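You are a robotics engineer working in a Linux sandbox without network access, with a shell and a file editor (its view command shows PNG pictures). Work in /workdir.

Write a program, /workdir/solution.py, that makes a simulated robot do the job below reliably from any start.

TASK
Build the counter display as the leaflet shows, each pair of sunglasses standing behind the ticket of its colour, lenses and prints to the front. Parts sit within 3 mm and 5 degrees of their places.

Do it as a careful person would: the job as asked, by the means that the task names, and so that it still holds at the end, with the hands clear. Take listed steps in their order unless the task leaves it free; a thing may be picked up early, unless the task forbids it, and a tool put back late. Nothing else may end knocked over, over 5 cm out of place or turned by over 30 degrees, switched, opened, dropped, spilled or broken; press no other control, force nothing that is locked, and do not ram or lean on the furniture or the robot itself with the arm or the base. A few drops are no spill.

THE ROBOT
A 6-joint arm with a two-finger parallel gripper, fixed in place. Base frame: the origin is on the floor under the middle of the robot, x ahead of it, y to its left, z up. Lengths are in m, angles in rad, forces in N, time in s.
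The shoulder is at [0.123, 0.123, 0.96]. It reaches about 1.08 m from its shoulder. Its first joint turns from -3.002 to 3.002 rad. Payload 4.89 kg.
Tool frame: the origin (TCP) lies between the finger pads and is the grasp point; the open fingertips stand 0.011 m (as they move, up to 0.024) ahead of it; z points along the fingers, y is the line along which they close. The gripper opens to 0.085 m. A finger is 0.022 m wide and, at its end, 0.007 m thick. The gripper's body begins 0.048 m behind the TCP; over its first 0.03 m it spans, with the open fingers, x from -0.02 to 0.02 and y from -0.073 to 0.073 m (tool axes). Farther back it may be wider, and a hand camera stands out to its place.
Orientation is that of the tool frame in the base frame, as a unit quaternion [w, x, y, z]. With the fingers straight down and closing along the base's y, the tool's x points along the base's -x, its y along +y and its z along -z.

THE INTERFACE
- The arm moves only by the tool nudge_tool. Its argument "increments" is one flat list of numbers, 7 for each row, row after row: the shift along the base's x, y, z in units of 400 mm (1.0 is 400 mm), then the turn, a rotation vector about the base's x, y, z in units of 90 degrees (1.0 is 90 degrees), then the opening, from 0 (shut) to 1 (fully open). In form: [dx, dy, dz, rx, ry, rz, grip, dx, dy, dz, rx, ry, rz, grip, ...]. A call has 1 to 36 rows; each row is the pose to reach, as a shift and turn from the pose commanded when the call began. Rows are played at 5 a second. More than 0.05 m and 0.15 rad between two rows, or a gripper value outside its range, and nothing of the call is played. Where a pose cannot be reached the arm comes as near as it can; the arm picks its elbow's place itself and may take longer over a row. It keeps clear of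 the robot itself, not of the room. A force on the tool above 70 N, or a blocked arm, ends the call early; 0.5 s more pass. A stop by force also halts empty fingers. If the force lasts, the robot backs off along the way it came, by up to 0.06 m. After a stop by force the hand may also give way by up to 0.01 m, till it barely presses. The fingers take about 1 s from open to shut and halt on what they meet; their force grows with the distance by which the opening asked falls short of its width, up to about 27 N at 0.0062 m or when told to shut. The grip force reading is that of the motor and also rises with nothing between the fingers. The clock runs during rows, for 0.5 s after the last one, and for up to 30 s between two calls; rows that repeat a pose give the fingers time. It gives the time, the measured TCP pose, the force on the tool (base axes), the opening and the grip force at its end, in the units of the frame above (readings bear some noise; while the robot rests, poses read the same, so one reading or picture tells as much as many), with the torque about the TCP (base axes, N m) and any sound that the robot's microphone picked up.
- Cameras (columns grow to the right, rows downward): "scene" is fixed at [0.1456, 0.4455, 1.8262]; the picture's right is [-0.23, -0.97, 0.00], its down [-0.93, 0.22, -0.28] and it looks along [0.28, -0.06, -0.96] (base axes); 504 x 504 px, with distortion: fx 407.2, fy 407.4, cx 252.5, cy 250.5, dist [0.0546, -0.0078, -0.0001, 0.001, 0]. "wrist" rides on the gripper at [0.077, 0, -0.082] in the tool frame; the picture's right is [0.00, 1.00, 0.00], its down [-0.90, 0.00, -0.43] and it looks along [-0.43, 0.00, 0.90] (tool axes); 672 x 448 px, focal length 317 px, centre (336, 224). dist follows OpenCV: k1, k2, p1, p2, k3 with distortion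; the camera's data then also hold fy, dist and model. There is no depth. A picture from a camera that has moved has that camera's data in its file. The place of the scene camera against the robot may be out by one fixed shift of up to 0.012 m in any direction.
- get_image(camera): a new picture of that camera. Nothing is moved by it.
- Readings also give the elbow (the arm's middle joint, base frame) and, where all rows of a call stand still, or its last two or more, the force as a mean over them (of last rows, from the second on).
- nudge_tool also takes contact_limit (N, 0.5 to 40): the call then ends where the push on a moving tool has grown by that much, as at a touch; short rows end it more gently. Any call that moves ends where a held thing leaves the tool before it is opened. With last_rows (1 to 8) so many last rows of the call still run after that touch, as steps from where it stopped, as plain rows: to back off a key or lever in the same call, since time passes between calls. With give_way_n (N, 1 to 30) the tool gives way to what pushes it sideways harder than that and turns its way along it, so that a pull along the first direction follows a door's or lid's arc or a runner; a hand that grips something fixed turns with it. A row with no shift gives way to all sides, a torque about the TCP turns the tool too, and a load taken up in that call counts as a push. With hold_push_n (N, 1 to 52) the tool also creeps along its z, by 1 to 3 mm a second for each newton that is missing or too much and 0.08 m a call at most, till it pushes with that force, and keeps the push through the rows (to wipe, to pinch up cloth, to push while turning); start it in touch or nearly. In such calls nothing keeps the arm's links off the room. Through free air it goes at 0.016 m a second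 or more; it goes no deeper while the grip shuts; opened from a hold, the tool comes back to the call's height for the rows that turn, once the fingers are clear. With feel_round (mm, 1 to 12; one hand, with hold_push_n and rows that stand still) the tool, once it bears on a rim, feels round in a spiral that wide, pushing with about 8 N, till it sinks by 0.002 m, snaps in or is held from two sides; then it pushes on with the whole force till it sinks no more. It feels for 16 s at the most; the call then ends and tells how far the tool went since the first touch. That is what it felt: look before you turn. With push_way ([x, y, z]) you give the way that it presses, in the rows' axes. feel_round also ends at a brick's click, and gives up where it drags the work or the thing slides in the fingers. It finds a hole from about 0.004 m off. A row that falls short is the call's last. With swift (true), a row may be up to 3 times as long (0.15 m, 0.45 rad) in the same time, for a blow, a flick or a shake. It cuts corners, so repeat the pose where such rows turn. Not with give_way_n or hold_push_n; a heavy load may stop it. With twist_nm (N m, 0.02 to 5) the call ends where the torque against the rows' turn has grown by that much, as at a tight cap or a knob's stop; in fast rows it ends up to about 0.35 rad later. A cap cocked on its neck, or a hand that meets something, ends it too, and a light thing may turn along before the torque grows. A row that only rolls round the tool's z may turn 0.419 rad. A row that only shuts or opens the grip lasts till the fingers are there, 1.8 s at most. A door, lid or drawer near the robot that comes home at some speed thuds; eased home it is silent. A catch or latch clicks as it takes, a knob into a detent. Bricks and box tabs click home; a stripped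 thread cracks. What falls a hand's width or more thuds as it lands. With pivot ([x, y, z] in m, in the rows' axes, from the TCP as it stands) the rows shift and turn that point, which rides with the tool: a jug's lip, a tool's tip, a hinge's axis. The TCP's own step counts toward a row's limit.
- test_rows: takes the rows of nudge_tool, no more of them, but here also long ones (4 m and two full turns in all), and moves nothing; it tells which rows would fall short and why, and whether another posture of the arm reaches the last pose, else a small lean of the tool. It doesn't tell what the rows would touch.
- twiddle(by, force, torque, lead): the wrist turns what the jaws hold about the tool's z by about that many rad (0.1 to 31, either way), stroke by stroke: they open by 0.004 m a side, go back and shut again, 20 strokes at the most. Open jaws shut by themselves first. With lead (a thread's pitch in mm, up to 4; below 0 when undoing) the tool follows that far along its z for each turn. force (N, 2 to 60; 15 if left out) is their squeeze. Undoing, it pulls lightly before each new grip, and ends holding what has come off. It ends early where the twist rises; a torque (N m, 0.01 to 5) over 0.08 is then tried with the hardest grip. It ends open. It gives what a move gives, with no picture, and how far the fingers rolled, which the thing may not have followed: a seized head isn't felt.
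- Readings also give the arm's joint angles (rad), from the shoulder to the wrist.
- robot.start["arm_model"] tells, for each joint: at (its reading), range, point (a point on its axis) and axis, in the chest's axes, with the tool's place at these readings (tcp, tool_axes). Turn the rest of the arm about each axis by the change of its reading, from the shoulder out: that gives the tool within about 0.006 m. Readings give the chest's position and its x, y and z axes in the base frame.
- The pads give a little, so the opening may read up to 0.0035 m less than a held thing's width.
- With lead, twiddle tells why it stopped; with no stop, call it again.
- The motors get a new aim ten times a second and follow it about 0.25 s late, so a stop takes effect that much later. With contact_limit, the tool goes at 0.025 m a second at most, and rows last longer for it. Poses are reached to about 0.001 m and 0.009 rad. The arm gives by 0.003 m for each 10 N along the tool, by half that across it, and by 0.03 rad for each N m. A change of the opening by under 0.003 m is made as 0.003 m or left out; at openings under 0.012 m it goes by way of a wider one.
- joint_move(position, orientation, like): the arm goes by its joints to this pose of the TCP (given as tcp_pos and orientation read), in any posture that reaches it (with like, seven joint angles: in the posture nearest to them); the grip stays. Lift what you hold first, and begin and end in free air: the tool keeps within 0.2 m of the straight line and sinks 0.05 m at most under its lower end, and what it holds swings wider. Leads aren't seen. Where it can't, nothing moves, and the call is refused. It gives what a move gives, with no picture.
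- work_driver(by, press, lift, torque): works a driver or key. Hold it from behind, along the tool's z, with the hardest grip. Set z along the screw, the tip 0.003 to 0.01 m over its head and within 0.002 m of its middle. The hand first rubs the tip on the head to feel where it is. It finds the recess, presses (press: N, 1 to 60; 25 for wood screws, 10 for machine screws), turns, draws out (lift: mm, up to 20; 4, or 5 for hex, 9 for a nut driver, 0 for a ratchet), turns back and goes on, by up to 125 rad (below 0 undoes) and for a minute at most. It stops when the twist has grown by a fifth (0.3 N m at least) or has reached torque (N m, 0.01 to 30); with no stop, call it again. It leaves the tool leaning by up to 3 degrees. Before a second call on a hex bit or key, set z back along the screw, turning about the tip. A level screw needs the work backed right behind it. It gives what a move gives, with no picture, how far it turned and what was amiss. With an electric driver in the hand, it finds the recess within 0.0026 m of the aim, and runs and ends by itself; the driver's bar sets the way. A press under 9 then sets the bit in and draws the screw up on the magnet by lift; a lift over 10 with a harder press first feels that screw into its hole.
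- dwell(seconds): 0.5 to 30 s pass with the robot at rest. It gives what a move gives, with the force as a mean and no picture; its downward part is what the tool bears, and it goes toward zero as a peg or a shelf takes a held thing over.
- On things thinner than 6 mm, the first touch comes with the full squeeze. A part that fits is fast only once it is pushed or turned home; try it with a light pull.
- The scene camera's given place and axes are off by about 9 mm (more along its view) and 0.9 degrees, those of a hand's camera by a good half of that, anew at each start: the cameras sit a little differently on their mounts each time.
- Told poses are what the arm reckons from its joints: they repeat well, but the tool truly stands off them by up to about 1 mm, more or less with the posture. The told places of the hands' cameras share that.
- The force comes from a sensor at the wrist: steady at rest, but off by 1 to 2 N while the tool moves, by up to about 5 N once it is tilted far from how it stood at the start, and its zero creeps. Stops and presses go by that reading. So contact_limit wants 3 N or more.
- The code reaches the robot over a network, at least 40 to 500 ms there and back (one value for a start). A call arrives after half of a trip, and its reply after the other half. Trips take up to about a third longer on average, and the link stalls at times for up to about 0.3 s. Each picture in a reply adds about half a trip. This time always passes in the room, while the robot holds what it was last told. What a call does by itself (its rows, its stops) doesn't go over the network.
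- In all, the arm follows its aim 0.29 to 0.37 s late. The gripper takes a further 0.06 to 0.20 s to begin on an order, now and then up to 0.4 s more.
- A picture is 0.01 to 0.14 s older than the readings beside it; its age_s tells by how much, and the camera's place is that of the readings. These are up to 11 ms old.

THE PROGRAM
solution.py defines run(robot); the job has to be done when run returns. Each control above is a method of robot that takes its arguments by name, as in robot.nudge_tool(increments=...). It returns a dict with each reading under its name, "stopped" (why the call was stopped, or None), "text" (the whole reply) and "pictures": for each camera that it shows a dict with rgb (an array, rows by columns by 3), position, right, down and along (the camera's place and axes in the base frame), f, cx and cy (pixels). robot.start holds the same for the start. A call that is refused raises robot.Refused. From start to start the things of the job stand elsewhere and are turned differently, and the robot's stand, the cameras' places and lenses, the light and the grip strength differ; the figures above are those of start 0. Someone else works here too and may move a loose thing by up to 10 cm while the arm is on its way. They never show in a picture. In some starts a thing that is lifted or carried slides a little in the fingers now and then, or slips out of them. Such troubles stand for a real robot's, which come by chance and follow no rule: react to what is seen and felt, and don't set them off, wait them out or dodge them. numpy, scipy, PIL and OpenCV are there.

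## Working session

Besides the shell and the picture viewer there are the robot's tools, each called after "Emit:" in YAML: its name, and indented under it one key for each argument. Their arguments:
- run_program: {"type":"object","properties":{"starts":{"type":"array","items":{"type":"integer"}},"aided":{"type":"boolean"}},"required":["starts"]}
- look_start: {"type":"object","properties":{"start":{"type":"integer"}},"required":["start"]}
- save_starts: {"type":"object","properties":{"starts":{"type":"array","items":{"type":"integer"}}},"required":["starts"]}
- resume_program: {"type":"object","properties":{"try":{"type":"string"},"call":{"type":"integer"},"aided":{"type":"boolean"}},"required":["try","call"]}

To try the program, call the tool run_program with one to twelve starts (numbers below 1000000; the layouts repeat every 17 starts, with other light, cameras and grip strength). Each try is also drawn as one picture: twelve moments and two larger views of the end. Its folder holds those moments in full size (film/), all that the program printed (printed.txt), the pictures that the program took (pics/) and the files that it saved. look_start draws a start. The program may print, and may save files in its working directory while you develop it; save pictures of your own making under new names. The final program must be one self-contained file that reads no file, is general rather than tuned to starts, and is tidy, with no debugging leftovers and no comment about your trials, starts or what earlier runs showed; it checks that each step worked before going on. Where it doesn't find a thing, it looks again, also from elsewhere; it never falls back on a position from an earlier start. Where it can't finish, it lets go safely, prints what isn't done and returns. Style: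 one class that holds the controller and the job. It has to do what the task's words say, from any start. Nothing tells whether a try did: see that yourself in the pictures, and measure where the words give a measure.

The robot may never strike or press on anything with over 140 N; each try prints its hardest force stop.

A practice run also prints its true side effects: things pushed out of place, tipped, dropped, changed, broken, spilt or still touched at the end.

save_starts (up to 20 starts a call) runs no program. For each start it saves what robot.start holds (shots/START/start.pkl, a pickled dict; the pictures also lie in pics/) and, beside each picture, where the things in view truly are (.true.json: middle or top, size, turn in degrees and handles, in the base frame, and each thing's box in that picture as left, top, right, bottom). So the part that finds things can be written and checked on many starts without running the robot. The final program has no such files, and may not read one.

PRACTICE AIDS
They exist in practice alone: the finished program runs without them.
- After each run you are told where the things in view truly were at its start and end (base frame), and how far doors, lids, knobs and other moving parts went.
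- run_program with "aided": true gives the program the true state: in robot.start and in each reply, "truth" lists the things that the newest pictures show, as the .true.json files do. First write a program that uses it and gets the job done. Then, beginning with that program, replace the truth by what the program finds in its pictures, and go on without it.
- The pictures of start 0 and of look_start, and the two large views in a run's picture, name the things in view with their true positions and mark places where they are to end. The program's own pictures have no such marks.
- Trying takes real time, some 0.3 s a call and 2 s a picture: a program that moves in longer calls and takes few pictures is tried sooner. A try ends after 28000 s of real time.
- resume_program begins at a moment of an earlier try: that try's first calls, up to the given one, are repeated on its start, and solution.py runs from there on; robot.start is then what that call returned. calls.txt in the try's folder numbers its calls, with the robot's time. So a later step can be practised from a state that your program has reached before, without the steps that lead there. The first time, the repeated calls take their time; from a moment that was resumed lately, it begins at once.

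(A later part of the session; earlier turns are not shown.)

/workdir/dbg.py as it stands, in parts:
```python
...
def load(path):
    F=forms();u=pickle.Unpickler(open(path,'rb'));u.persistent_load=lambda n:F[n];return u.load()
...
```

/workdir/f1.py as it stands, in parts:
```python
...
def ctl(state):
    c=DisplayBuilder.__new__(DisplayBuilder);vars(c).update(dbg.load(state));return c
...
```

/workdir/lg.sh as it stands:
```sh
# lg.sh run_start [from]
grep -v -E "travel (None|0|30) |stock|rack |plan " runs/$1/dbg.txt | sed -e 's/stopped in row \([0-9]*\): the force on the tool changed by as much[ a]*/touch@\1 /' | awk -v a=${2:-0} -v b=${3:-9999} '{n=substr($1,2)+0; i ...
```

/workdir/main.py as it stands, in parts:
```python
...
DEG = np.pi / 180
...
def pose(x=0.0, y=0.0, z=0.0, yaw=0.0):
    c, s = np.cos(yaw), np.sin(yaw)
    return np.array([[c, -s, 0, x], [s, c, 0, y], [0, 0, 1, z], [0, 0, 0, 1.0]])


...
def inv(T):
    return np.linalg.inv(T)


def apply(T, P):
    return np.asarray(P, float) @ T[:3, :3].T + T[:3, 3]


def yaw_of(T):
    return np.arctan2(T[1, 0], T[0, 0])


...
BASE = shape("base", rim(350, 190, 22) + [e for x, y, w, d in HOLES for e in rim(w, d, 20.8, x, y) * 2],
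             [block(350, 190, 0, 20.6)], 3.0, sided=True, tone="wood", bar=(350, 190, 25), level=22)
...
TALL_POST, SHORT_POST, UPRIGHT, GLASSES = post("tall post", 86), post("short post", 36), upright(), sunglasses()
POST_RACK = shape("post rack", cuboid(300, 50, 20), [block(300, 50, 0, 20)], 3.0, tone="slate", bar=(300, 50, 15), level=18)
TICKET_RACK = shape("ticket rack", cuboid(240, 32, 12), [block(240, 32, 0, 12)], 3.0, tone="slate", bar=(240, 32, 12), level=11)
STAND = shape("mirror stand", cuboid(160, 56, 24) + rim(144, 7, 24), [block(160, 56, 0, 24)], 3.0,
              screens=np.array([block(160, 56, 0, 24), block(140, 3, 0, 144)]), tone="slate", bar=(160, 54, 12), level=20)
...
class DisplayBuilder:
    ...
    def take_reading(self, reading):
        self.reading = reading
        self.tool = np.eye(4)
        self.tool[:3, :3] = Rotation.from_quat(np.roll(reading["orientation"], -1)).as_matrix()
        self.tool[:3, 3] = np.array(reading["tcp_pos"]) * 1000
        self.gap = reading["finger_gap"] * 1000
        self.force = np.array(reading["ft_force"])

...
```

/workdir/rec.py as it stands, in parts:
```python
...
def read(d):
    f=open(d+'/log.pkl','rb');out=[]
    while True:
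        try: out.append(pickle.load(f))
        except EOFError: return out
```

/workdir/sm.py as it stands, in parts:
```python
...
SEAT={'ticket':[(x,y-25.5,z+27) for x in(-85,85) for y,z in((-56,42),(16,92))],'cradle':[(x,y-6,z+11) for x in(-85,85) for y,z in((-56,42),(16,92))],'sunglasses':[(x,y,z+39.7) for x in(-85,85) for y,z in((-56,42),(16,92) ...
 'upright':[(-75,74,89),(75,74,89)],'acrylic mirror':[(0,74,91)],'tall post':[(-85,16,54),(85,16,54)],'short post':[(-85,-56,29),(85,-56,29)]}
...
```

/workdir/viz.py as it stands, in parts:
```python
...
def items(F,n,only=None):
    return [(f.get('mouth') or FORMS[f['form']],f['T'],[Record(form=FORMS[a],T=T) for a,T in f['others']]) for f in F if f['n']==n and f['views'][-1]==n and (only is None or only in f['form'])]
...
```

```bash
cd /workdir && sed -n 370,590p part3.py
```

```text
    @staticmethod
    def grasps(form):
        """Each way to hold a part: its cost, the tool's pose in the part's frame, and the width between the jaws."""
        found = []
        for yaw, x, y, z, past, cost in form.grips:
            width = form.size[0 if yaw == 90 else 1] - 2 * abs(y)
            for tilt, flip in itertools.product(range(-56, 57, 8), (0, 180)):
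                G = (pose(x, y, z, (yaw + flip) * DEG) @ turn("y", tilt * DEG) @ DOWN @ pose(z=past - fingertip(width)))
                if gaps(*solids(G, hand_boxes(width)[6:]), *solids(np.eye(4), form.boxes)).min() > 0.5:
                    found.append((cost + abs(tilt) / 8 + (tilt / 30) ** 2, G, width))
        return sorted(found, key=lambda grasp: grasp[0])

    @staticmethod
    def slant_grasps(form):
        """The same for a fallen part: across one of its edges; for sunglasses the temples, a lens or its lower rim."""
        if form is GLASSES:
            sides = [(pose(0, 3, 33.5) @ inv(ON_FACE), 6.0, (0, -8, 8), (0, -16, 16)),
                     (pose(0, -10, 23.6) @ ON_FACE, 47.0, (-35, 35), (0, -48, 48, -56, 56)),
                     (pose(0, -10.2, 10) @ turn("x", np.pi), 4.0, (-35, 35), (0, -16, 16))]
            return [(abs(x) / 4 + abs(tilt) / 16, pose(x) @ side @ pose(yaw=flip * DEG) @ turn("y", tilt * DEG) @ DOWN
                     @ pose(z=7 - fingertip(width)), width)
                    for side, width, places, tilts in sides for x, tilt, flip in itertools.product(places, tilts, (0, 180))]
        found, half = [], np.r_[form.size[:2], form.boxes[0, 1, 2]] / 2
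        for (i, j, k), si, sj, flip, tilt, deep, short in itertools.product(
                itertools.permutations(range(3)), (1, -1), (1, -1), (1, -1), (0, 34 * DEG, 42 * DEG), (4, 9, 18, 40),
                (0.1, 1.5) if form is TICKET else (1.5, 5)):
            if form.size[k] == 2 * half[k] < 60:
                u, v, y = np.eye(3)[[i, j, k]] * np.c_[[si, sj, flip]]
                z, G = -u * np.cos(tilt) - v * np.sin(tilt), np.eye(4)
                tip = (half * (0, 0, 1) + u * max(half[i] - deep, short + 11 * np.sin(tilt) - half[i])
                       + v * max(half[j] - deep, short + 11 * np.cos(tilt) - half[j]))
                G[:3] = np.c_[np.cross(y, z), y, z, tip - z * fingertip(2 * half[k])]
                if gaps(*solids(G, hand_boxes(2 * half[k])[6:]), *solids(np.eye(4), form.boxes)).min() > 0.5:
                    found.append((short / 2 + abs(np.log2(deep / 18)), G, 2 * half[k]))
        return found

    def approach_cost(self, T, gap, part, supports, lift, least=1.5):
        """What it costs to come down onto the tool pose T and rise from it; infinite with less than the least room."""
        ends = np.array([T, raised(T, lift)])
        if not self.reaches(ends).all():
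            return np.inf
        way = self.within_reach([raised(T, dz) for dz in (0, 8, 20, 35, 50, 70, 90, 120)])
        room = self.clearance(way, gap, [t for t in self.things if t is not part and t not in supports]).min()
        if supports:
            room = min(room, gaps(*solids(T, hand_boxes(gap)), *obstacles(supports)).min() + 4)
        spare = self.posture(ends).spare.min()
        tips = apply(T, [(x, y, fingertip(gap)) for x in (-11, 11) for y in (-gap / 2, gap / 2)])
        if room < least or tips[:, 2].min() < self.table - 0.5:
            return np.inf
        return 40 / max(room, 1.5) + 3 * max(1.5 - room, 0) + 0.1 * max(25 - spare, 0)

    def plan_grasp(self, part, seat, jaws=None, least=1.5):
        """The best grasp for taking a part from where it is to its seat, or None."""
        best = None
        goals = [self.base.T @ seat.at @ pose(yaw=2 * np.pi * k / part.form.turns) for k in range(part.form.turns)]
        lift = 30 + (part.sunk if part.on else 0)
        for cost, G, width in self.grasps(part.form):
            if best and cost + 1.4 > best.cost:
                break
            if not self.reaches(part.T @ G) or jaws is not None and G[:3, 1] @ jaws < 0.5:
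                continue
            cost += 4 * sum(np.allclose(G, other) for other in part.failed)
            supports = [self.base] + [s.part for s in seat.on if s.form is CRADLE and s.part]
            placing, k = min((self.approach_cost(goal @ G, width + 7, part, supports, seat.depth + 8), k)
                             for k, goal in enumerate(goals))
            if best and cost + placing > best.cost or np.isinf(placing):
                continue
            for slack, toll in ((22, 0), (14, 1), (8, 3)):
                taking = self.approach_cost(part.T @ G, width + slack, part, [part.on] if part.on else [], lift, least)
                total = cost + placing + taking + toll
                if np.isfinite(total) and (best is None or total < best.cost):
                    best = Record(cost=total, G=G, width=width, opening=width + slack, lift=lift,
                                  turn=pose(yaw=2 * np.pi * k / part.form.turns))
        return best

    def fit_close(self, part, views):
        """Corrects a part's pose by a picture from just above it. A ticket is taken as upright in its rack's slot."""
        form, others = part.form, self.around(part)
        if part.on and part.on.form is TICKET_RACK:
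            seen = self.fit(TICKET_RACK, self.on_table(part.on.T), views, (1.5, 1.5, 0, 0, 0, 0.01), self.around(part.on))
            self.shift(part.on, seen.T)
            found = self.convincing(TICKET_RACK, seen) and self.fit_seated(part, views).cover > 0.2
            seen.T = seen.T @ part.slot
        else:
            about = middle(form, part.T)
            length = 2 * extent(form, inv(about) @ part.T)[1, 0]
            step = min(2 / length, 0.1)
            sigma = (1.2, 1.2, 0.3, 0.004, 0.004, 0.02) if part.on else (2, 2, 0.3, 0, 0, 4 / length)
            starts = [part.T]
            if form is not MIRROR:
                spans, steps = (3, 3, 0, 0, 0, 2 * step), (0.6, 0.6, 1, 1, 1, step)
                starts.append(self.search(form, part.T, views, spans, steps, others, about)[0])
            seen = max((self.weigh(part, self.fit(form, T, views, sigma, others, about), views) for T in starts),
                       key=lambda fit: fit.worth)
            found = self.convincing(form, seen) and (seen.good > 0.6 or part.on or not stands(part.T))
        DBG("pregrasp", seen.good, seen.count, (inv(part.T) @ seen.T)[:3, 3], np.degrees(rotvec(inv(part.T) @ seen.T)))
        if not found:
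            part.astray |= form is GLASSES
            raise Setback(f"the {form.name} is no longer where it was")
        part.T = seen.T

    def close_on(self, part, grasp):
        """Comes down round a part and shuts the fingers on it."""
        form = part.form
        DBG("grasp", grasp.cost, grasp.G[:3, 3], np.degrees(np.arccos(-grasp.G[2, 2])), grasp.opening)
        above = self.headroom(part, part.T @ grasp.G, grasp.opening) + 22
        self.travel(retreat(part.T @ grasp.G, above), grasp.opening)
        self.fit_close(part, [self.picture()])
        T = part.T @ grasp.G
        self.move(self.within_reach(retreat(T, above - 14)), 8.0)
        if self.move(T, 4.0, contact_limit=8) or apart(self.tool, T) < 2:
            self.set_opening(0)
            DBG("gripped", self.gap, grasp.width, self.force, (inv(T) @ self.tool)[:3, 3])
            if max(grasp.width - 5, 0.6 * grasp.width - 1) < self.gap < grasp.width + 3:
                self.take_hold(part, grasp)
                return
            self.set_opening(grasp.opening)
        part.failed.append(grasp.G)
        self.move(self.within_reach(retreat(T, above)), 8.0)
        raise Setback(f"the fingers did not get hold of the {form.name}")

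    def take_hold(self, part, grasp):
        """Notes how a part sits in the fingers that have just shut on it; they square it up between them."""
        miss = inv(self.tool) @ part.T @ grasp.G
        self.grip = twist(np.r_[miss[:3, 3], rotvec(miss)] * (1, 0, 1, 0, 1, 0)) @ inv(grasp.G)
        self.held, part.width = part, grasp.width
        view, others = self.picture(), self.around(part)
        if part.form is TICKET:
            part.T = self.search(TICKET, part.T, [view, self.in_colour(view, part.colour)], (2.1, 0.6, 0, 0, 0, 0),
                                 (0.3, 0.3, 1, 1, 1, 1), others, self.pads(), [(2, 0, 0, 0, 0, 0)])[0]
        seen = self.fit(part.form, part.T, [view], (0.6, 0.5, 0.05, 0.003, 0.002, 0.003), others, self.pads())
        DBG("anchor", seen.good, seen.count, (inv(self.tool @ self.grip) @ seen.T)[:3, 3], np.degrees(seen.x[4]))
        if self.convincing(part.form, seen):
            self.grip = inv(self.tool) @ seen.T
        part.anchor = self.grip

    def pick(self, part, grasp):
        """Takes a part and lifts it clear."""
        self.close_on(part, grasp)
        self.move(shifted(self.tool, (part.T[:3, 2] if part.on else np.eye(3)[2]) * grasp.lift), 6.0)
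        slide = self.fit_held(self.picture())
        if slide > 3 and not part.on and self.headroom(part, self.tool, part.width) < 7:
            raise Setback(f"the {part.form.name} has slid to the fingertips")
        if slide > 3 or part.form is MIRROR:
            self.move(self.highest(self.tool, 20), 6.0)

    def pads(self):
        """The frame between the pads that hold a part, with its z plumb down."""
        T = self.tool @ pose(z=fingertip(self.held.width) - 9)
        return T @ turn("y", np.arctan2(-T[2, 0], -T[2, 2]))

    @staticmethod
    def headroom(part, T, opening):
        """How far the tool has to rise from T for its fingertips to pass the part's top."""
        return apply(part.T, part.form.P)[:, 2].max() - apply(T, [(x, 0, fingertip(opening)) for x in (-11, 11)])[:, 2].min()

    def fit_held(self, view, jolted=False):
        """Measures how the part sits in the fingers; tells how far it has gone.

        By its own weight it can only slide down and swing toward hanging straight; a jolt can move it any way.
        Sunglasses form a wedge between the pads, and slide along their length instead.
        """
        part, form = self.held, self.held.form
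        before, anchor, pads = self.tool @ self.grip, self.tool @ part.anchor, self.pads()
        step = 1 / np.linalg.norm(apply(inv(pads) @ anchor, form.P)[:, ::2], axis=1).max()
        weight = apply(inv(pads) @ anchor, form.boxes[0].mean(0))
        hanging = np.clip(-np.arctan2(weight[0], max(weight[2], 8)), -0.7, 0.7)
        jolted = jolted and form is not TICKET
        free = jolted or abs(hanging) > 0.1
        plain = self.in_colour(view, part.colour)
        wedged = form is GLASSES and stands(anchor)
        way, across = (np.eye(6)[0] * np.sign(pads[:3, 0] @ anchor[:3, 0]), np.eye(6)[2]) if wedged else np.eye(6)[[2, 0]]
        swing = np.eye(6)[4]
        probes = [3 * way, 3 * step * swing]

        def settle(T, loose):
            sigma = np.add((0.1, 0.5, 0.1, 0.003, 0.001, 0.003), 0.2 * across)
            if form is not MIRROR:
                sigma += 0.6 * abs(way) + 0.002 * swing + loose * (0.4 * across + 0.012 * swing)
            seen = self.fit(form, T, [view], sigma, (), pads, False)
            change = inv(pads) @ seen.T @ inv(anchor) @ pads
            seen.change = np.r_[change[:3, 3], rotvec(change)]
            seen.worth = self.support(form, seen.T, [plain], (), pads, probes) - abs(seen.change) @ (0.02 * across + 0.17 * swing)
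            return seen

        seen = settle(anchor, False)
        if jolted:
            shaken = settle(anchor, True)
            if shaken.good > seen.good + 0.03:
                seen, part.anchor = shaken, inv(self.tool) @ shaken.T
        if form is not MIRROR:
            slides = np.arange(3 - 6 * jolted, 4 if wedged else np.clip(self.headroom(part, self.tool, part.width), 4, 24), 6)
            swings = np.copysign(free, hanging) * np.arange(0.06 - 0.3 * jolted, free * abs(hanging) + 0.1 + 0.15 * jolted, 0.15)
            starts = [pads @ twist(slide * way + by * swing) @ inv(pads) @ anchor for slide in slides for by in swings]
            spans, steps = 3 * abs(way) + free * (across + 0.075 * swing), (1, 1, 1, 1, 1.2 * step, 1)
            moved = max((settle(self.search(form, T, [plain], spans, steps, (), pads, probes)[0], free) for T in starts),
                        key=lambda t: t.worth)
            lead = 0.025 if form is GLASSES or moved.good > seen.good + 0.15 else 0.08
            slid = moved.worth > seen.worth + lead and self.convincing(form, moved)
            DBG("held", form.name, "J" * jolted, *[(t.worth, t.good, t.change[:3], np.degrees(t.change[4])) for t in (seen, moved)[:1 + (moved.worth > seen.worth + 0.03)]], "SLID" * int(slid))
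            if slid:
                seen, part.anchor = moved, inv(self.tool) @ moved.T
        DBG.fit(self, form, seen, [view], ())
        if self.convincing(form, seen):
            self.grip = inv(self.tool) @ seen.T
        part.T = self.tool @ self.grip
        return np.linalg.norm(apply(part.T, form.P) - apply(before, form.P), axis=1).max()

    def fit_placed(self, part, views):
        """Fits a part that sits on the display, near its known pose or, if that fits clearly better, farther off."""
        form, others = part.form, self.around(part)
        flat = form in (CRADLE, HEADER, GLASSES)
        sigma = (0.7, 0.7, 0.3, 0.008, 0.002 if flat else 0.008, 0.015)
        probes = [(2, 0, 0, 0, 0, 0), (0, 2, 0, 0, 0, 0)]

        def within(x, y, yaw, step):
            T = self.search(form, part.T, views, (x, y, 0, 0, 0, yaw), (step, step, 1, 1, 1, 0.01), others, None, probes)[0]
            return self.weigh(part, self.fit(form, T, views, sigma, others), views)

        near = within(1.5, 1.5, 0.03 * flat, 0.5)
```

```bash
cd /workdir && sed -n 590,852p part3.py
```

```text
        near = within(1.5, 1.5, 0.03 * flat, 0.5)
        far = within(6, 6, 0.03, 1) if flat else within(0, 10, 0.13, 1) if form is MIRROR else near
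        return far if far.worth > near.worth + 0.05 and far.good > near.good else near

    def fit_base(self, views):
        """Corrects the base's pose by what the views show of it and of the parts on it; tells whether it is there."""
        def support(fit):
            return sum(self.support(t.form, fit.T @ inv(self.base.T) @ t.T, views, self.around(t))
                       for t in self.things if self.base in (t, t.on))

        T, others, sigma = self.on_table(self.base.T), self.around(self.base), (1.5, 1.5, 0.5, 0, 0, 0.004)
        seen = self.fit(BASE, T, views, sigma, others)
        if seen.good < 0.65 and seen.count >= 150:
            T = self.search(BASE, T, views, (6, 6, 0, 0, 0, 0.02), (1.5, 1.5, 1, 1, 1, 0.01), others)[0]
            far = self.fit(BASE, T, views, sigma, others)
            seen = far if far.good > seen.good + 0.1 and support(far) > support(seen) else seen
        DBG("base", seen.good, seen.count, (inv(self.base.T) @ seen.T)[:3, 3], np.degrees(seen.x[5]))
        if seen.good > 0.55 and seen.count >= 80:
            self.shift(self.base, seen.T)
        return self.convincing(BASE, seen)

    def measure_seat(self, seat, view):
        """The pose that a part takes in its seat, from what the picture shows of the base and of the parts beneath."""
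        found = self.fit_base([view])
        goal = self.base.T @ seat.at
        offsets = []
        for below in (s for s in seat.on if s.form is not MIRROR):
            part = below.part
            seen = self.fit_placed(part, [view])
            DBG("carrier", part.form.name, seen.good, seen.count, (inv(self.base.T @ below.at) @ seen.T)[:3, 3], np.degrees(rotvec(inv(self.base.T @ below.at) @ seen.T)))
            if self.convincing(part.form, seen):
                part.T, found = seen.T, True
            elif found and seen.count > 150 and seen.good < 0.2:
                part.astray, below.part, below.trouble = True, None, f"the {part.form.name} is not in its seat"
                raise Setback(below.trouble)
            if part.form is CRADLE:
                share = 1 if seat.form is TICKET else 0.5
                measured = inv(goal) @ part.T @ inv(below.at) @ seat.at
                goal = goal @ pose(*share * measured[:3, 3], share * yaw_of(measured))
            else:
                top = (0, 0, part.form.size[2])
                offsets.append(apply(part.T, top) - apply(self.base.T @ below.at, top))
        if offsets:
            goal = shifted(goal, np.mean(offsets, axis=0) * (1, 1, 0))
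        return goal if found else None

    def insert(self, seat, goal, offsets):
        """Lowers the held part into its seat, trying beside the aim where it lands on the rim; tells whether it went in.

        A push would tip a cradle: sunglasses are only set down, and a ticket is left at its slot's mouth to sink in.
        """
        form, depth, home = seat.form, seat.depth, goal @ inv(self.grip)
        floor, limit, done = {GLASSES: (2, 3, 3.3), MIRROR: (-6, 3, 30)}.get(form, (-6, 8, 0.35 * depth + 0.5))
        for offset in [(0, 0)] if form is GLASSES else offsets:
            aim = shifted(home, goal[:3, :2] @ offset)
            if not self.align(raised(aim, depth + 3), contact_limit=4):
                return False
            if form is TICKET:
                self.play([raised(aim, depth - 0.7)] * 3, contact_limit=3)
                DBG("insert", offset, self.tool[2, 3] - home[2, 3], self.force, (inv(goal) @ self.tool @ self.grip)[:3, 3])
                return True
            heights = np.r_[np.arange(depth + 2, max(depth - 12, 8), -1.0), np.arange(depth - 12, 8, -4),
                            np.arange(floor, min(8, depth + 2), 1.0)[::-1], floor]
            self.play([raised(aim, h) for h in heights], contact_limit=limit)
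            for _ in range(2):
                left = self.tool[2, 3] - home[2, 3]
                if form is GLASSES or not 2 < left < depth - (8 if form is MIRROR else 1):
                    break
                DBG("push on", left, (inv(goal) @ self.tool @ self.grip)[:2, 3])
                self.move(raised(self.tool, floor - left), 3.0 if form is MIRROR else 1.0, contact_limit=limit + 3)
            DBG("insert", offset, self.tool[2, 3] - home[2, 3], self.force, (inv(goal) @ self.tool @ self.grip)[:3, 3])
            if self.tool[2, 3] - home[2, 3] < done:
                return True
            self.move(raised(self.tool, max(depth + 4 - self.tool[2, 3] + home[2, 3], 3)), 4.0)
            if self.fit_held(self.picture(), True) > 1.5:
                break
        return False

    def hover(self, goal, height, extra=0.0):
        """The tool's pose that holds the part so high over a goal, and up to so much higher as the arm reaches."""
        return self.within_reach(self.highest(raised(goal @ inv(self.grip), height), extra))

    def lower_onto(self, goal, depth=0.0):
        """Carries the held part over a resting pose and lowers it until it touches."""
        self.travel(self.hover(goal, depth + 8, 25))
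        self.fit_held(self.picture())
        self.move(raised(goal @ inv(self.grip), -6), 2.0, contact_limit=4)
        DBG("rested", self.force, (inv(goal) @ self.tool @ self.grip)[:3, 3])

    def let_go(self, part, T):
        """Opens the fingers round a part that rests at T, and lifts them clear."""
        part.T, self.held = T, None
        if part.form is TICKET:
            self.set_opening(part.width + 3.5)
        self.set_opening(max(part.width + 7, 13))
        if abs(self.tool[2, 1]) > 0.3:
            self.move(retreat(self.tool, 45), 4.0)
        self.move(self.within_reach(raised(self.tool, self.headroom(part, self.tool, self.opening) + 18)), 8.0)

    def square_up(self, grasp, anew, rest=None):
        """Stands the held mirror on the base, to feel whether it has slid in the fingers.

        If it has, or if a new hold is due, they take one while they stay loosely round it.
        """
        def early():
            return (self.tool @ self.grip)[2, 3] - rest[2, 3] > 2.5

        part, rest = self.held, self.base.T @ REST @ grasp.turn if rest is None else rest
        if not self.reaches(raised(rest @ grasp.G, 45)):
            return
        for _ in range(3):
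            self.lower_onto(rest)
            if early():
                self.move(raised(rest @ inv(self.grip), -6), 2.0, contact_limit=4)
            DBG("NOTE square", (self.tool @ self.grip)[2, 3] - rest[2, 3], anew)
            if not (anew or early()):
                break
            self.held, anew = None, False
            self.set_opening(part.width + 7)
            self.move(rest @ grasp.G, 4.0, contact_limit=8)
            self.set_opening(0)
            part.T = rest
            self.take_hold(part, grasp)
        self.move(raised(self.tool, 45), 6.0)

    def find_mirror_end(self):
        """Notes if the mirror is held well off its middle, by what its near end shows against two backgrounds."""
        views, probes = [self.picture()], [(2, 0, 0, 0, 0, 0)]
        self.move(self.highest(self.tool, 40), 6.0)
        views.append(self.picture())
        views[0].tool, T = views[1].tool, self.held.T
        seen, worth = self.search(MIRROR, T, views, (14, 0, 0, 0, 0, 0), (0.4, 1, 1, 1, 1, 1), probes=probes)
        DBG("NOTE end", (inv(T) @ seen)[0, 3], worth - self.support(MIRROR, T, views, probes=probes))
        if apart(seen, T) > 2.6 and worth > self.support(MIRROR, T, views, probes=probes) + 0.1:
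            self.grip = self.held.anchor = inv(self.tool) @ seen

    def place(self, seat, grasp):
        """Carries the held part to its seat, puts it in and lets go.

        The mirror, whose sliding does not show, passes over the uprights as high as it can.
        """
        part = self.held
        for offsets in MIRROR_AIMS if part.form is MIRROR else AIMS:
            beside = self.base.T @ pose(0, -seat.aside) @ seat.at @ grasp.turn
            self.travel(self.hover(beside, seat.depth + 8, 20))
            self.fit_held(self.picture())
            jolted = not self.move(self.hover(beside, seat.depth + 8), 5.0, contact_limit=4)
            view = self.picture()
            if self.fit_held(view, jolted) > 3 or jolted:
                self.move(self.hover(beside, seat.depth + 8), 5.0, contact_limit=4)
                view = self.picture()
            goal = self.measure_seat(seat, view)
            if goal is None:
                self.sight(self.base)
                continue
            goal = goal @ grasp.turn
            way = [self.hover(T, seat.depth + 8, 25) for T in (beside, goal) if part.form is MIRROR]
            way.append(self.hover(goal, seat.depth + 8))
            if all(self.move(T, 5.0, contact_limit=4) for T in way) and self.insert(seat, goal, offsets):
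                break
            self.move(self.within_reach(raised(self.tool, 12)), 4.0)
            self.fit_held(self.picture(), True)
            if part.form is MIRROR:
                self.square_up(grasp, True)
                self.find_mirror_end()
        else:
            part.failed.append(grasp.G)
            raise Setback(f"the {seat.form.name} did not go into its seat")
        part.on, part.slot, part.sunk, part.astray = self.base, seat.at, seat.depth, False
        self.let_go(part, goal @ inv(grasp.turn))

    def proper(self, seat):
        """The pose that a seat has on its cradle, or else on the base."""
        for below in seat.on:
            if below.form is CRADLE and below.part:
                return below.part.T @ inv(below.at) @ seat.at
        return self.base.T @ seat.at

    def in_place(self, seat, part):
        """Whether a part lies within the tolerance of its seat; sunglasses, which have play, are first held to a closer one."""
        ideal = self.proper(seat)
        miss = middle(seat.form, part.T)[:3, 3] - middle(seat.form, ideal)[:3, 3]
        limit = 2.4 if seat.form is GLASSES and len(part.failed) < 2 else 3.2
        return np.linalg.norm(miss[:2]) < limit and abs(miss[2]) < 3 and angle(ideal, part.T) < 5 * DEG

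    def sits_right(self, seat, part, views):
        """Measures a part in its seat; tells whether it is in place, or at least not seen to be out of it."""
        seen = free = self.fit_placed(part, views)
        if seen.count < (200 if part.form is MIRROR else 100):
            return True
        if part.colour or seen.good < 0.55 and part.form is not MIRROR:
            free = max((self.fit_free(part, raised(seen.T, h), views) for h in (0, min(seat.depth, 10) / 2)),
                       key=lambda fit: fit.worth)
        show = lambda s, ideal=self.proper(seat): (s.good, s.worth, (inv(middle(part.form, ideal)) @ middle(part.form, s.T))[:3, 3], np.degrees(rotvec(inv(ideal) @ s.T)))
        DBG("placed", part.form.name, seen.count, show(seen), show(free))
        if free.worth + 0.25 * free.good > seen.worth + 0.25 * seen.good + 0.06:
            seen = free
        part.astray = not self.convincing(part.form, seen)
        if not part.astray:
            part.T = seen.T
        return not part.astray and self.in_place(seat, part)

    def check(self, seat, part):
        """Looks at a part in its seat from two sides, and marks the seat as filled if it is in place."""
        views = [self.picture(), self.look(middle(part.form, part.T)[:3, 3], 170 + part.form.size[2] / 2, self.heading, 38 * DEG)]
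        self.fit_base(views)
        for below in seat.on:
            if below.form is CRADLE:
                self.sits_right(below, below.part, views)
        if self.sits_right(seat, part, views):
            seat.part, part.astray = part, False
        return seat.part is part

    def put_away(self):
        """Sets the held part down where it came from, or failing that right below."""
        part = self.held
        if part.form is MIRROR:
            part.on, part.slot, part.sunk = part.home
        goal = part.on.T @ part.slot if part.on else part.origin
        try:
            self.lower_onto(goal, part.sunk if part.on else 0)
            early = max((self.tool @ self.grip)[2, 3] - goal[2, 3], 0)
            part.astray = early > 5
            self.let_go(part, raised(goal, early * part.astray))
        except Setback:
            if self.held:
                self.set_down_here()

    def set_down_here(self):
        """Lowers the held part, well inside the table's edge, until it touches something, and lets go."""
        part, edge = self.held, self.bench.edge
        with contextlib.suppress(Setback):
            inside = (inv(edge) @ middle(part.form, self.tool @ self.grip))[1, 3]
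            if inside < 70:
                self.move(shifted(self.tool, edge[:3, 1] * (70 - inside)), 8.0, contact_limit=8)
            self.move(raised(self.tool, self.table - 5 - extent(part.form, self.tool @ self.grip)[0, 2]), 4.0, contact_limit=4)
            self.let_go(part, self.tool @ self.grip)
        self.held, part.astray = None, True

    def plan_turn(self, part, R, holds, spots, steepest):
        """The best hold and goal for turning a part to the attitude R and setting it down at one of the spots, or None.

        Where the hand would have to lean more than one of the steepest angles, the part is left to tip the rest of the way.
        """
        form, others, plans = part.form, obstacles([t for t in self.things if t is not part], self.fixtures[1:]), []
        options = [(hold, np.arccos(np.clip(-(R @ hold.G)[2, 2], -1, 1)), limit * DEG) for hold in holds for limit in steepest]
        options = [(hold.cost + 10 * max(lean - limit, 0), hold, max(lean - limit, 0)) for hold, lean, limit in options
                   if lean - limit < (65 * DEG if form is GLASSES else 0)]
        for cost, hold, short in sorted(options, key=lambda option: option[0])[:12]:
            axis = np.cross((R @ hold.G)[:3, 2], (0, 0, -1))
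            U = twist(np.r_[0, 0, 0, axis * short / max(np.linalg.norm(axis), 1e-9)]) @ R
            foot = form.P[np.argmin(form.P @ U[2, :3])]
            rest = resting(form, R)
            leaning = pose(*(apply(rest, foot) - apply(U, foot))[:2], -extent(form, U)[0, 2]) @ U
            usable = spots[self.reaches(spots @ leaning @ hold.G, 20)]
            goals = usable @ leaning
            room = np.minimum(*(gaps(*solids(usable @ T, form.boxes), *others).min(-1) for T in (leaning, rest))) - 20 * short
            tolls = (apart(goals, part.T) / 100 + angle(goals, part.T) + np.maximum(self.radius(goals) - 720, 0) / 30
                     + np.maximum(60 - room, 0) / 10)
            tried = ((cost + tolls[i] + self.approach_cost(goals[i] @ hold.G, hold.width + 7, part, [], 30), hold, goals[i])
                     for i in [i for i in np.argsort(tolls) if room[i] > 10][:200])
            plans += itertools.islice((plan for plan in tried if np.isfinite(plan[0])), 30)
        return min(plans, key=lambda plan: plan[0], default=None)
```

```bash
cd /workdir && cat > w1.py <<'E'
import pickle,numpy as np,sys
import f1
from main import *
np.set_printoptions(precision=1,suppress=True)
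c=f1.ctl('059_start135/state490')
print('edge',c.bench.edge[:3,3],np.degrees(yaw_of(c.bench.edge)))
for t in c.things:
    if t.form is GLASSES or t.form is BASE: print(t.form.name,t.colour,t.T[:3,3],(inv(c.bench.edge)@t.T)[:3,3],np.degrees(yaw_of(inv(c.bench.edge)@t.T)))
L=pickle.load(open('runs/059_start135/log.pkl','rb'))
print(type(L),len(L))
for e in L[494:503]:
    print(e if not isinstance(e,dict) else {k:v for k,v in e.items() if k in('tcp_pos','finger_gap','stopped')})
E
python3 w1.py 2>&1 | cut -c1-400 | head -40; cat f1.py | head -30; grep -n "#49[0-9]\|#50[0-3]" runs/059_start135/dbg.txt | cut -c1-250
```

```text
Traceback (most recent call last):
  File "/workdir/w1.py", line 5, in <module>
    c=f1.ctl('059_start135/state490')
  File "/workdir/f1.py", line 7, in ctl
    c=DisplayBuilder.__new__(DisplayBuilder);vars(c).update(dbg.load(state));return c
                                                            ~~~~~~~~^^^^^^^
  File "/workdir/dbg.py", line 9, in load
    F=forms();u=pickle.Unpickler(open(path,'rb'));u.persistent_load=lambda n:F[n];return u.load()
                                 ~~~~^^^^^^^^^^^
FileNotFoundError: [Errno 2] No such file or directory: '059_start135/state490'
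import json,cv2,numpy as np,dbg,main
from main import *
from viz import overlay
from dev import stack
np.set_printoptions(suppress=True,precision=2,linewidth=200)
def ctl(state):
    c=DisplayBuilder.__new__(DisplayBuilder);vars(c).update(dbg.load(state));return c
def pic(c,path,gap):
    p=json.load(open(path+'_wrist.json'));p['rgb']=cv2.imread(path+'_wrist.png')[...,::-1]
    c.gap=gap;told=np.eye(4);told[:3,:3]=Rotation.from_matrix(np.array([p[k] for k in('right','down','along')]).T).as_matrix();told[:3,3]=np.array(p['position'])*1000
    c.tool=told@inv(MOUNT);h=c.held;c.held=None;v=c.make_view(p,True);c.held=h;v.n=int(path[-3:]);return v
if __name__=='__main__':
    c=ctl('runs/051_start109/state106.pkl');B=c.base.T
    print(B[:3,3],yaw_of(B)/DEG)
    for path in('runs/048_start109/pics/123','runs/049_start109/pics/128','runs/050_start109/pics/130'):
        v=pic(c,path,4);T=inv(B)@v.tool;print(T[:3,3],T[:3,1],T[:3,2])
    import rec
    L=rec.read('runs/051_start109')
    for n in range(92,103):
        r=L[n][2]
        if 'tcp_pos' in r:
            c.take_reading(r);T=inv(B)@c.tool;print(n,T[:3,3],T[:3,1]*100,T[:3,2],r['ft_force'],r['torque'])
    print((inv(c.grip)))
430:#490 base 0.82 164 [-0.68 -0.37 0.61] -0.00
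431:#490 placed cradle 811 (0.87 0.69 [-0.29 0.46 -0.21] [1.04 0.20 0.09]) (0.87 0.69 [-0.29 0.46 -0.21] [1.04 0.20 0.09])
432:#490 placed sunglasses 1242 (0.79 0.50 [-0.05 1.23 0.01] [-0.87 -0.11 -0.55]) (0.80 0.51 [0.01 1.24 -0.02] [-0.85 0.12 -0.52])
433:#490 ===== sunglasses pink [-85.0 16.0 108.0]
434:#490 travel None 0 27.4 [48.2 60.0]
435:#492 grasp 11.9 [-31.4 -2.40 51.7] 24.0 43.6
436:#492 travel None 0 12.0 [60.0 30.0]
437:#494 pregrasp 0.81 709 [0.02 0.33 0.31] [0.00 0.00 0.16]
438:#497 gripped 22.0 21.6 [-0.30 -1.70 1.20] [-0.04 -0.01 0.30]
439:#498 anchor 0.72 622 [0.14 0.59 0.05] -0.05
440:#500 held sunglasses  (0.38 0.79 [0.16 -0.04 -0.35] 0.08) (0.48 0.80 [1.22 0.07 -1.18] 0.38) SLID
441:#500 travel 30 0 1.50 [25.0 11.0]
442:#501   move stopped in row 6: the held thing left the tool; the commande [68.9 -432.3 29.1] gap 0.00 F [0.30 -1.50 0.00] (heard: thud)
443:#501 SETBACK the sunglasses left the fingers
444:#501 ===== sunglasses pink [-85.0 16.0 108.0]
445:#502 travel None 0 42.0 [60.0 60.0]
```

```bash
cd /workdir && cat > w1.py <<'E'
import pickle,numpy as np,sys,rec
import f1
from main import *
np.set_printoptions(precision=1,suppress=True)
c=f1.ctl('runs/059_start135/state490.pkl')
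E=c.bench.edge
print('edge',E[:3,3],np.degrees(yaw_of(E)), c.bench.low,c.bench.high,(inv(E)@c.bench.T)[:3,3])
for t in c.things:
    if t.form in(GLASSES,BASE,POST_RACK,TICKET_RACK,STAND): print(t.form.name,t.colour,t.T[:3,3],(inv(E)@t.T)[:3,3],np.degrees(yaw_of(inv(E)@t.T)))
L=rec.read('runs/059_start135')
for n in range(494,503):
    r=L[n][2]
    if 'tcp_pos' in r:
        c.take_reading(r);print(n,(inv(E)@c.tool)[:3,3],(inv(E)@c.tool)[:3,2],r['finger_gap'],r['stopped'])
E
python3 w1.py 2>&1 | cut -c1-400 | head -40; grep -il "floor" runs/0[345]*_start*/printed.txt | head
```

```text
edge [395.6 305.1 739.8] -44.99064289347027 [-509.3 -278.2] [454.9 158.4] [ -6.1 293.6   0. ]
base None [598.5 516.9 740.2] [ -6.2 293.2   0.4] 1.8228104075808096
post rack None [910.1 228.6 739.7] [417.9 309.6  -0.1] 93.35949062334217
ticket rack None [424.2 354.5 739.8] [-14.7  55.1   0. ] 2.880641322182978
mirror stand None [248.6 839.2 739.9] [-481.6  273.8    0.1] 95.065952862005
sunglasses pink [614.1 149.4 740.2] [264.6  44.4   0.4] -7.592897330619399
sunglasses yellow [622.8 419.  798.1] [ 80.2 241.1  58.3] 1.36335077241006
sunglasses blue [497.9 535.4 798.3] [-90.5 235.2  58.5] 0.41224174401056396
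sunglasses green [716.5 204.2 739.7] [298.3 155.5  -0.1] -141.01456784118838
495 [233.4  46.5  77.5] [ 0.4 -0.  -0.9] 0.044 None
496 [233.4  46.2  51.7] [ 0.4 -0.  -0.9] 0.044 None
497 [233.4  46.2  51.8] [ 0.4 -0.  -0.9] 0.022 None
499 [233.4  46.1  82. ] [ 0.4 -0.  -0.9] 0.022 None
501 [232.6  45.5 221.7] [ 0.4 -0.  -0.9] 0.0 stopped in row 6: the held thing left the tool; the commanded pose is now the measured one
502 [232.4  45.3 246.7] [ 0.4 -0.  -0.9] 0.0 None
```

View /workdir/runs/059_start135/pics/500_wrist.png

```text
The path /workdir/runs/059_start135/pics/500_wrist.png does not exist. Please provide a valid path.
```

```bash
cd /workdir && cat s2.sh; cat sm.py | head -70; grep -n "===== sunglasses pink" runs/059_start129/dbg.txt; sh lg.sh 059_start129 440 560 | grep -A22 "===== sunglasses pink" | cut -c1-220 | head -60; tail -22 runs/059_start129/dbg.txt | cut -c1-220
```

```text
python3 sm.py "$@" | grep -v -E "mirror ins -?[0-5] \| #[0-9]+ NOTE square -?[012]... False$|^   ins  \| #[0-9]+ draw [^|]*$" | sed -E 's/NOTE recover \(([0-9.]+ [0-9.]+) [^|]*/rec \1 /g' | cut -c1-260
# sm.py run... : only the unusual
import sys,re,glob,numpy as np,rec
from main import pose,apply,inv,DEG
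def nums(s): return [float(x) for x in re.findall(r'-?\d+\.?\d*',s)]
SEAT={'ticket':[(x,y-25.5,z+27) for x in(-85,85) for y,z in((-56,42),(16,92))],'cradle':[(x,y-6,z+11) for x in(-85,85) for y,z in((-56,42),(16,92))],'sunglasses':[(x,y,z+39.7) for x in(-85,85) for y,z in((-56,42),(16,92))],
 'upright':[(-75,74,89),(75,74,89)],'acrylic mirror':[(0,74,91)],'tall post':[(-85,16,54),(85,16,54)],'short post':[(-85,-56,29),(85,-56,29)]}
def score(d):
    L=rec.read(d);seen={};B=None
    for a,k,r in L[-14:]:
        tr=r.get('truth') or [];tr=tr['things'] if isinstance(tr,dict) else tr
        for t in tr:
            if 'display base' in t['name']: B=pose(t['centre'][0]*1000,t['centre'][1]*1000,740,t['yaw']*DEG);by=t['yaw']
        for t in tr:
            kind=[k for k in SEAT if k in t['name']]
            if kind and B is not None:
                p=apply(inv(B),np.array(t['centre'])*1000);e=p-np.array(SEAT[kind[0]]);i=np.argmin(np.linalg.norm(e,axis=1))
                sym={'upright':180,'acrylic mirror':180,'tall post':90,'short post':90}.get(kind[0],360)
                seen[(t['name'],i if kind[0] not in('ticket','sunglasses') else 0)]=(e[i],(t['yaw']-by+sym/2)%sym-sym/2,t.get('tilt',0))
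    bad=['%s %s yaw%.0f tilt%s'%(k[0],np.round(e,0),y,t) for k,(e,y,t) in seen.items() if np.linalg.norm(e)>2.6 or abs(y)>3 or t>2]
    if seen: print('  truth n=%d bad=%d'%(len(seen),len(bad)),'; '.join(bad[:3]))
if __name__=='__main__':
  for d in [d for a in sys.argv[1:] for d in sorted(glob.glob('runs/'+a+'*'))]:
    print('==',d[5:],open(d+'/printed.txt').read().strip()[:160].replace('\n',' | '));cur='';ins=[];out=[];prev=None
    def flush():
        global ins,out
        global prev
        key=(cur.split()[1:],[re.sub(r'[-#\d.]+','',o)[:14] for o in out][-1:])
        if (len(ins)>1 or out) and not (key==prev and not ins): print(' ',cur,'ins',' '.join(ins[:9]),'|',' | '.join(out)[:300])
        prev=key
        ins=[];out=[]
    last=''
    for l in open(d+'/dbg.txt'):
        l=l.strip();w=l.split()
        if len(w)<2: continue
        if '=====' in l: flush();cur=w[0]+' '+' '.join(x for x in w[2:4] if x!='None' and x[0]!='[')
        elif w[1]=='insert': ins.append('%.0f'%nums(re.split(r'[)\]]',l)[1])[0])
        elif w[1]=='sank':
            if not 4.5<float(w[2])<8: out.append(l)
        elif 'SLID' in l: v=nums(l.split('(')[-1]);(abs(v[4])>3 or abs(v[5])>3 or abs(v[2])>1.2) and out.append('%s slid%s x%.1f z%.1f r%.0f g%.2f'%(w[0],'J' if ' J ' in l else '',v[2],v[4],v[5],v[1]))
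        elif w[1]=='placed': last=l
        elif 'NOTE askew' in l or 'NOTE cradle' in l: out.append(last)
        elif w[1] in('SETBACK','moved?','draw','NOTE') and 'costs' not in l: out.append(l[:110 if 'recover' in l else 70])
        elif w[1]=='travel' and nums(l.split(None,4)[4])[0]<-2: out.append(l)
    flush();score(d)
506:#578 ===== sunglasses pink [-85.0 16.0 108.0]
#632 placed sunglasses 1200 (0.86 0.53 [-0.52 0.37 0.21] [-0.68 0.12 0.06]) (0.87 0.53 [-0.48 0.37 0.26] [-0.70 0.26 0.08])
#632 travel None 0 40.2 [57.0 60.0]
#634 travel None 0 42.0 [60.0 60.0]
#636 travel None 0 42.0 [60.0 60.0]
#638 base 0.93 492 [0.20 -0.47 0.09] -0.01
#638 placed upright 173 (0.98 0.68 [0.45 -0.44 0.28] [-0.02 -0.07 0.30]) (0.98 0.68 [0.45 -0.44 0.28] [-0.02 -0.07 0.30])
#638 placed upright 186 (0.98 0.66 [0.32 0.22 0.40] [0.12 -0.18 -0.42]) (0.98 0.66 [0.32 0.22 0.40] [0.12 -0.18 -0.42])
#638 placed header 921 (0.95 0.71 [-0.24 0.66 -0.36] [0.12 -0.06 0.11]) (0.95 0.71 [-0.24 0.66 -0.36] [0.12 -0.06 0.11])
#638 placed tall post 121 (0.88 0.52 [0.21 0.11 0.06] [-0.05 -0.16 0.60]) (0.88 0.52 [0.21 0.11 0.06] [-0.05 -0.16 0.60])
#638 placed tall post 106 (0.96 0.54 [0.07 -0.20 -0.14] [-0.36 -0.18 0.49]) (0.96 0.54 [0.07 -0.20 -0.14] [-0.36 -0.18 0.49])
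#638 placed cradle 1552 (0.88 0.74 [-0.53 0.96 -0.03] [0.44 0.01 -0.46]) (0.88 0.74 [-0.53 0.96 -0.03] [0.44 0.01 -0.46])
#638 placed cradle 1613 (0.90 0.75 [0.48 0.13 0.25] [0.68 0.00 -0.12]) (0.90 0.75 [0.48 0.13 0.25] [0.68 0.00 -0.12])
#638 placed cradle 1736 (0.88 0.67 [0.39 1.12 -0.12] [0.32 0.02 -0.05]) (0.88 0.67 [0.39 1.12 -0.12] [0.32 0.02 -0.05])
#638 placed cradle 1513 (0.91 0.74 [0.37 0.39 0.12] [0.57 -0.12 0.09]) (0.91 0.74 [0.37 0.39 0.12] [0.57 -0.12 0.09])
#638 placed ticket 443 (0.82 0.47 [-0.22 0.06 -0.00] [-0.19 -0.10 -0.20]) (0.72 0.44 [0.52 3.47 0.29] [16.5 -2.13 -1.05])
#638 placed ticket 439 (0.90 0.45 [0.48 -0.18 -0.12] [-0.46 0.24 0.52]) (0.88 0.46 [0.23 -1.03 0.18] [-4.12 0.33 0.19])
#638 placed ticket 437 (0.89 0.49 [0.27 -0.18 -0.09] [-0.00 -0.15 -0.45]) (0.86 0.49 [0.32 -0.13 0.03] [0.81 -0.30 -0.54])
#638 placed ticket 437 (0.91 0.49 [-0.32 -0.06 -0.11] [-0.02 0.46 0.74]) (0.91 0.50 [-0.28 0.08 0.09] [1.47 0.36 0.58])
#638 placed sunglasses 1754 (0.81 0.51 [0.78 -0.31 0.09] [-0.56 0.08 0.27]) (0.82 0.50 [0.79 -0.36 0.10] [-0.75 0.13 0.28])
#638 placed sunglasses 1699 (0.77 0.50 [-0.04 1.12 0.02] [-0.50 0.07 -1.03]) (0.79 0.50 [-0.05 1.06 -0.05] [-0.82 0.17 -0.99])
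#638 placed sunglasses 1449 (0.66 0.46 [2.23 -0.40 0.41] [-0.41 -0.03 -1.49]) (0.66 0.47 [2.24 -0.41 0.59] [0.05 -0.11 -1.60])
#638 placed sunglasses 1154 (0.71 0.48 [-0.49 0.31 0.17] [-0.72 0.09 -0.14]) (0.72 0.47 [-0.52 0.32 0.29] [-0.48 -0.09 -0.24])
```

```bash
cd /workdir && sed -n '506,545p' runs/059_start129/dbg.txt | cut -c1-200; cat > w2.py <<'E'
import glob,re,numpy as np,rec,sys
from sm import *
rows=[]
for d in sorted(glob.glob('runs/05[2-9]_start*')):
    try: L=rec.read(d)
    except Exception as e: continue
    seen={};B=None
    for a,k,r in L[-14:]:
        tr=r.get('truth') or [];tr=tr['things'] if isinstance(tr,dict) else tr
        for t in tr:
            if 'display base' in t['name']: B=pose(t['centre'][0]*1000,t['centre'][1]*1000,740,t['yaw']*DEG);by=t['yaw']
        for t in tr:
            if 'sunglasses' in t['name'] and B is not None:
                p=apply(inv(B),np.array(t['centre'])*1000);e=p-np.array(SEAT['sunglasses']);i=np.argmin(np.linalg.norm(e,axis=1));seen[t['name']]=(e[i],i)
    for k,(e,i) in seen.items():
        if np.linalg.norm(e)<8: rows.append(np.r_[e,i])
R=np.array(rows);print(len(R),R[:,:3].mean(0),R[:,:3].std(0));n=np.linalg.norm(R[:,:2],axis=1);print(np.round(np.sort(n)[-12:],1))
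print(np.round(R[np.argsort(n)[-8:]],1))
E
python3 w2.py
```

```text
#578 ===== sunglasses pink [-85.0 16.0 108.0]
#578 travel None 0 42.0 [60.0 60.0]
#580 grasp 10.4 [-31.4 -2.40 51.7] 24.0 43.6
#580 travel None 0 13.7 [60.0 31.7]
#582 pregrasp 0.82 635 [0.16 0.08 0.39] [-0.00 -0.00 0.23]
#585 gripped 22.0 21.6 [0.80 -0.20 1.50] [0.24 -0.20 -0.51]
#586 anchor 0.70 477 [0.03 0.24 0.00] -0.01
#588 held sunglasses  (0.33 0.71 [0.15 -0.04 -0.12] -0.06) 
#588 travel 70 0 1.50 [23.7 9.74]
#591 held sunglasses  (0.20 0.64 [0.19 0.26 -0.08] 0.05) (0.34 0.63 [-0.25 0.20 -1.47] 2.19) SLID
#593 held sunglasses  (0.35 0.65 [0.19 0.05 -0.08] 0.04) 
#593 base 1.00 42 [0.04 -0.35 0.18] -0.00
#593 carrier cradle 0.87 378 [0.54 0.88 -0.10] [-0.23 -0.07 0.00]
#595 align [-0.39 0.01 -0.68]
#596 align [0.51 0.01 0.32]
#597 align [0.41 0.01 0.32]
#598 align [-0.89 0.21 -0.58]
#599 insert (0 0) 2.72 [-0.10 -0.80 -0.40] [0.30 0.13 2.72]
#602 travel 30 0 5.87 [14.9 38.4]
#605 base 0.91 141 [0.08 0.25 0.06] 0.22
#605 placed cradle 956 (0.87 0.66 [0.31 1.08 0.12] [0.23 0.03 -0.10]) (0.87 0.66 [0.31 1.08 0.12] [0.23 0.03 -0.10])
#605 placed sunglasses 1056 (0.76 0.45 [2.24 -0.35 0.14] [-0.63 -0.03 -1.73]) (0.76 0.44 [2.22 -0.46 0.21] [-1.08 0.01 -1.77])
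#605 ===== sunglasses green [85.0 16.0 108.0]
#605 travel None 0 22.6 [57.7 60.0]
#607 grasp 12.8 [31.3 -0.29 51.5] 24.0 47.4
#607 travel None 0 11.9 [60.0 29.9]
#609 pregrasp 0.89 725 [0.02 0.24 0.18] [0.00 -0.00 -0.11]
#612 gripped 25.2 25.4 [-0.20 -0.90 0.00] [-0.12 0.12 -0.30]
#613 anchor 0.80 644 [-0.22 0.39 0.01] -0.00
#615 held sunglasses  (0.39 0.76 [0.05 -0.02 -0.07] -0.06) 
#615 travel 30 0 1.50 [15.1 10.2]
#618 held sunglasses  (0.37 0.79 [-0.03 -0.02 -0.03] -0.01) 
#620 held sunglasses  (0.38 0.81 [-0.05 0.02 0.06] -0.08) 
#620 base 0.92 52 [0.84 -1.07 0.03] 0.02
#620 carrier cradle 1.00 103 [0.62 -0.18 -0.02] [0.36 -0.12 -0.24]
#622 align [-0.63 -0.54 0.07]
#623 align [0.67 0.16 -0.03]
#624 align [-0.63 0.56 0.27]
#625 align [0.37 -0.84 -0.03]
#626 insert (0 0) 1.27 [0.60 -0.70 0.90] [-0.61 0.22 1.27]
59 [0.10796546 0.97002715 0.3       ] [8.91274044e-01 7.10759518e-01 6.80408667e-15]
[2.  2.  2.1 2.2 2.2 2.3 2.3 2.4 2.4 2.4 2.7 3.1]
[[ 2.   0.9  0.3  1. ]
 [-0.1  2.3  0.3  2. ]
 [-0.2  2.3  0.3  1. ]
 [-1.7  1.6  0.3  2. ]
 [-0.6  2.3  0.3  2. ]
 [-0.6  2.3  0.3  2. ]
 [-1.5  2.3  0.3  2. ]
 [ 2.9  1.2  0.3  1. ]]
```

```bash
cd /workdir && sed -n 176,200p part3.py; grep -n "^GLASSES\|^CRADLE" -A9 part1.py | cut -c1-200
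```

```text
    def list_seats(self, colours):
        """The seats in the leaflet's order.

        Each tells its step, its part, the seats beneath it, its pose on the base, how deep the part goes in,
        and how far in front of it the hand stops to see it.
        """
        def seat(step, form, on, at, depth, aside, colour=None):
            self.seats.append(Record(step=step, form=form, on=on, at=at, depth=depth, aside=aside, colour=colour,
                                     part=None, tries=0, trouble="it was not reached"))
            return self.seats[-1]

        uprights = [seat(1, UPRIGHT, [], pose(x, 74, 6), 16, 0) for x in (-75, 75)]
        mirror = seat(2, MIRROR, uprights, pose(0, 74, 22), 150, 22)
        seat(3, HEADER, uprights + [mirror], pose(0, 74, 162), 10, 45)
        posts = {(x, y): seat(4, form, [], pose(x, y, 6), 16, 0)
                 for form, y in ((TALL_POST, 16), (SHORT_POST, -56)) for x in (-85, 85)}
        cradles = {spot: seat(5 + (spot[1] > 0), CRADLE, [posts[spot]],
                              posts[spot].at @ pose(0, -6, posts[spot].form.boxes[0, 1, 2]), 10, 55) for spot in colours}
        for spot, cradle in cradles.items():
            seat(7, TICKET, [cradle], cradle.at @ pose(0, -19.5, 15), 7, 22, colours[spot])
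        for spot, cradle in cradles.items():
            seat(8, GLASSES, [cradle], cradle.at @ pose(0, 6, 16), 6, 0, colours[spot])

    # ------------------------------------------------------------ keeping track

204:CRADLE = shape("cradle", cuboid(162, 51, 22) + rim(162, 51, 12) + rim(156, 33, 20.6, 0, 6) + SLOT * 3
205-               + (SLOT * 2 + rim(162, 51, 22))[1::2] * 2 + rim(12, 12, 0, 0, 6) * 4,
206-               [block(162, 51, 0, 20.6)], 2.0, sided=True, tone="white", bar=(162, 51, 8), level=21,
207-               falls=[ON_FACE @ ON_FACE, ON_FACE, inv(ON_FACE), ON_SIDE, inv(ON_SIDE)],
208-               grips=[(0, x, 0, z, 8, abs(x) / 8 + (z - 12) / 7) for x in (0, -12, 12, -25, 25, -40, 40) for z in (12, 16)])
209-HEADER = shape("header", cuboid(196, 26, 36) + (rim(22, 16, 0, -75) + rim(22, 16, 0, 75)) * 3, [block(196, 26, 0, 36)], 2.0,
210-               tone="wood", bar=(196, 28, 12), level=30, falls=[ON_FACE, ON_FACE @ ON_FACE, ON_SIDE], lettering=(75, 8, 28),
211-               grips=[(0, 0, 0, z, past, cost) for z, past, cost in ((20, 11, 0), (26, 11, 0.6), (30, 6, 4))])
212-MIRROR = shape("mirror", cuboid(140, 3, 138) + rim(140, 3, 138)[1::2] * 5 + rim(140, 3, 0)[1::2] * 3,
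213-               [block(140, 3, 0, 138)], 2.0, turns=2, falls=[ON_FACE],
```

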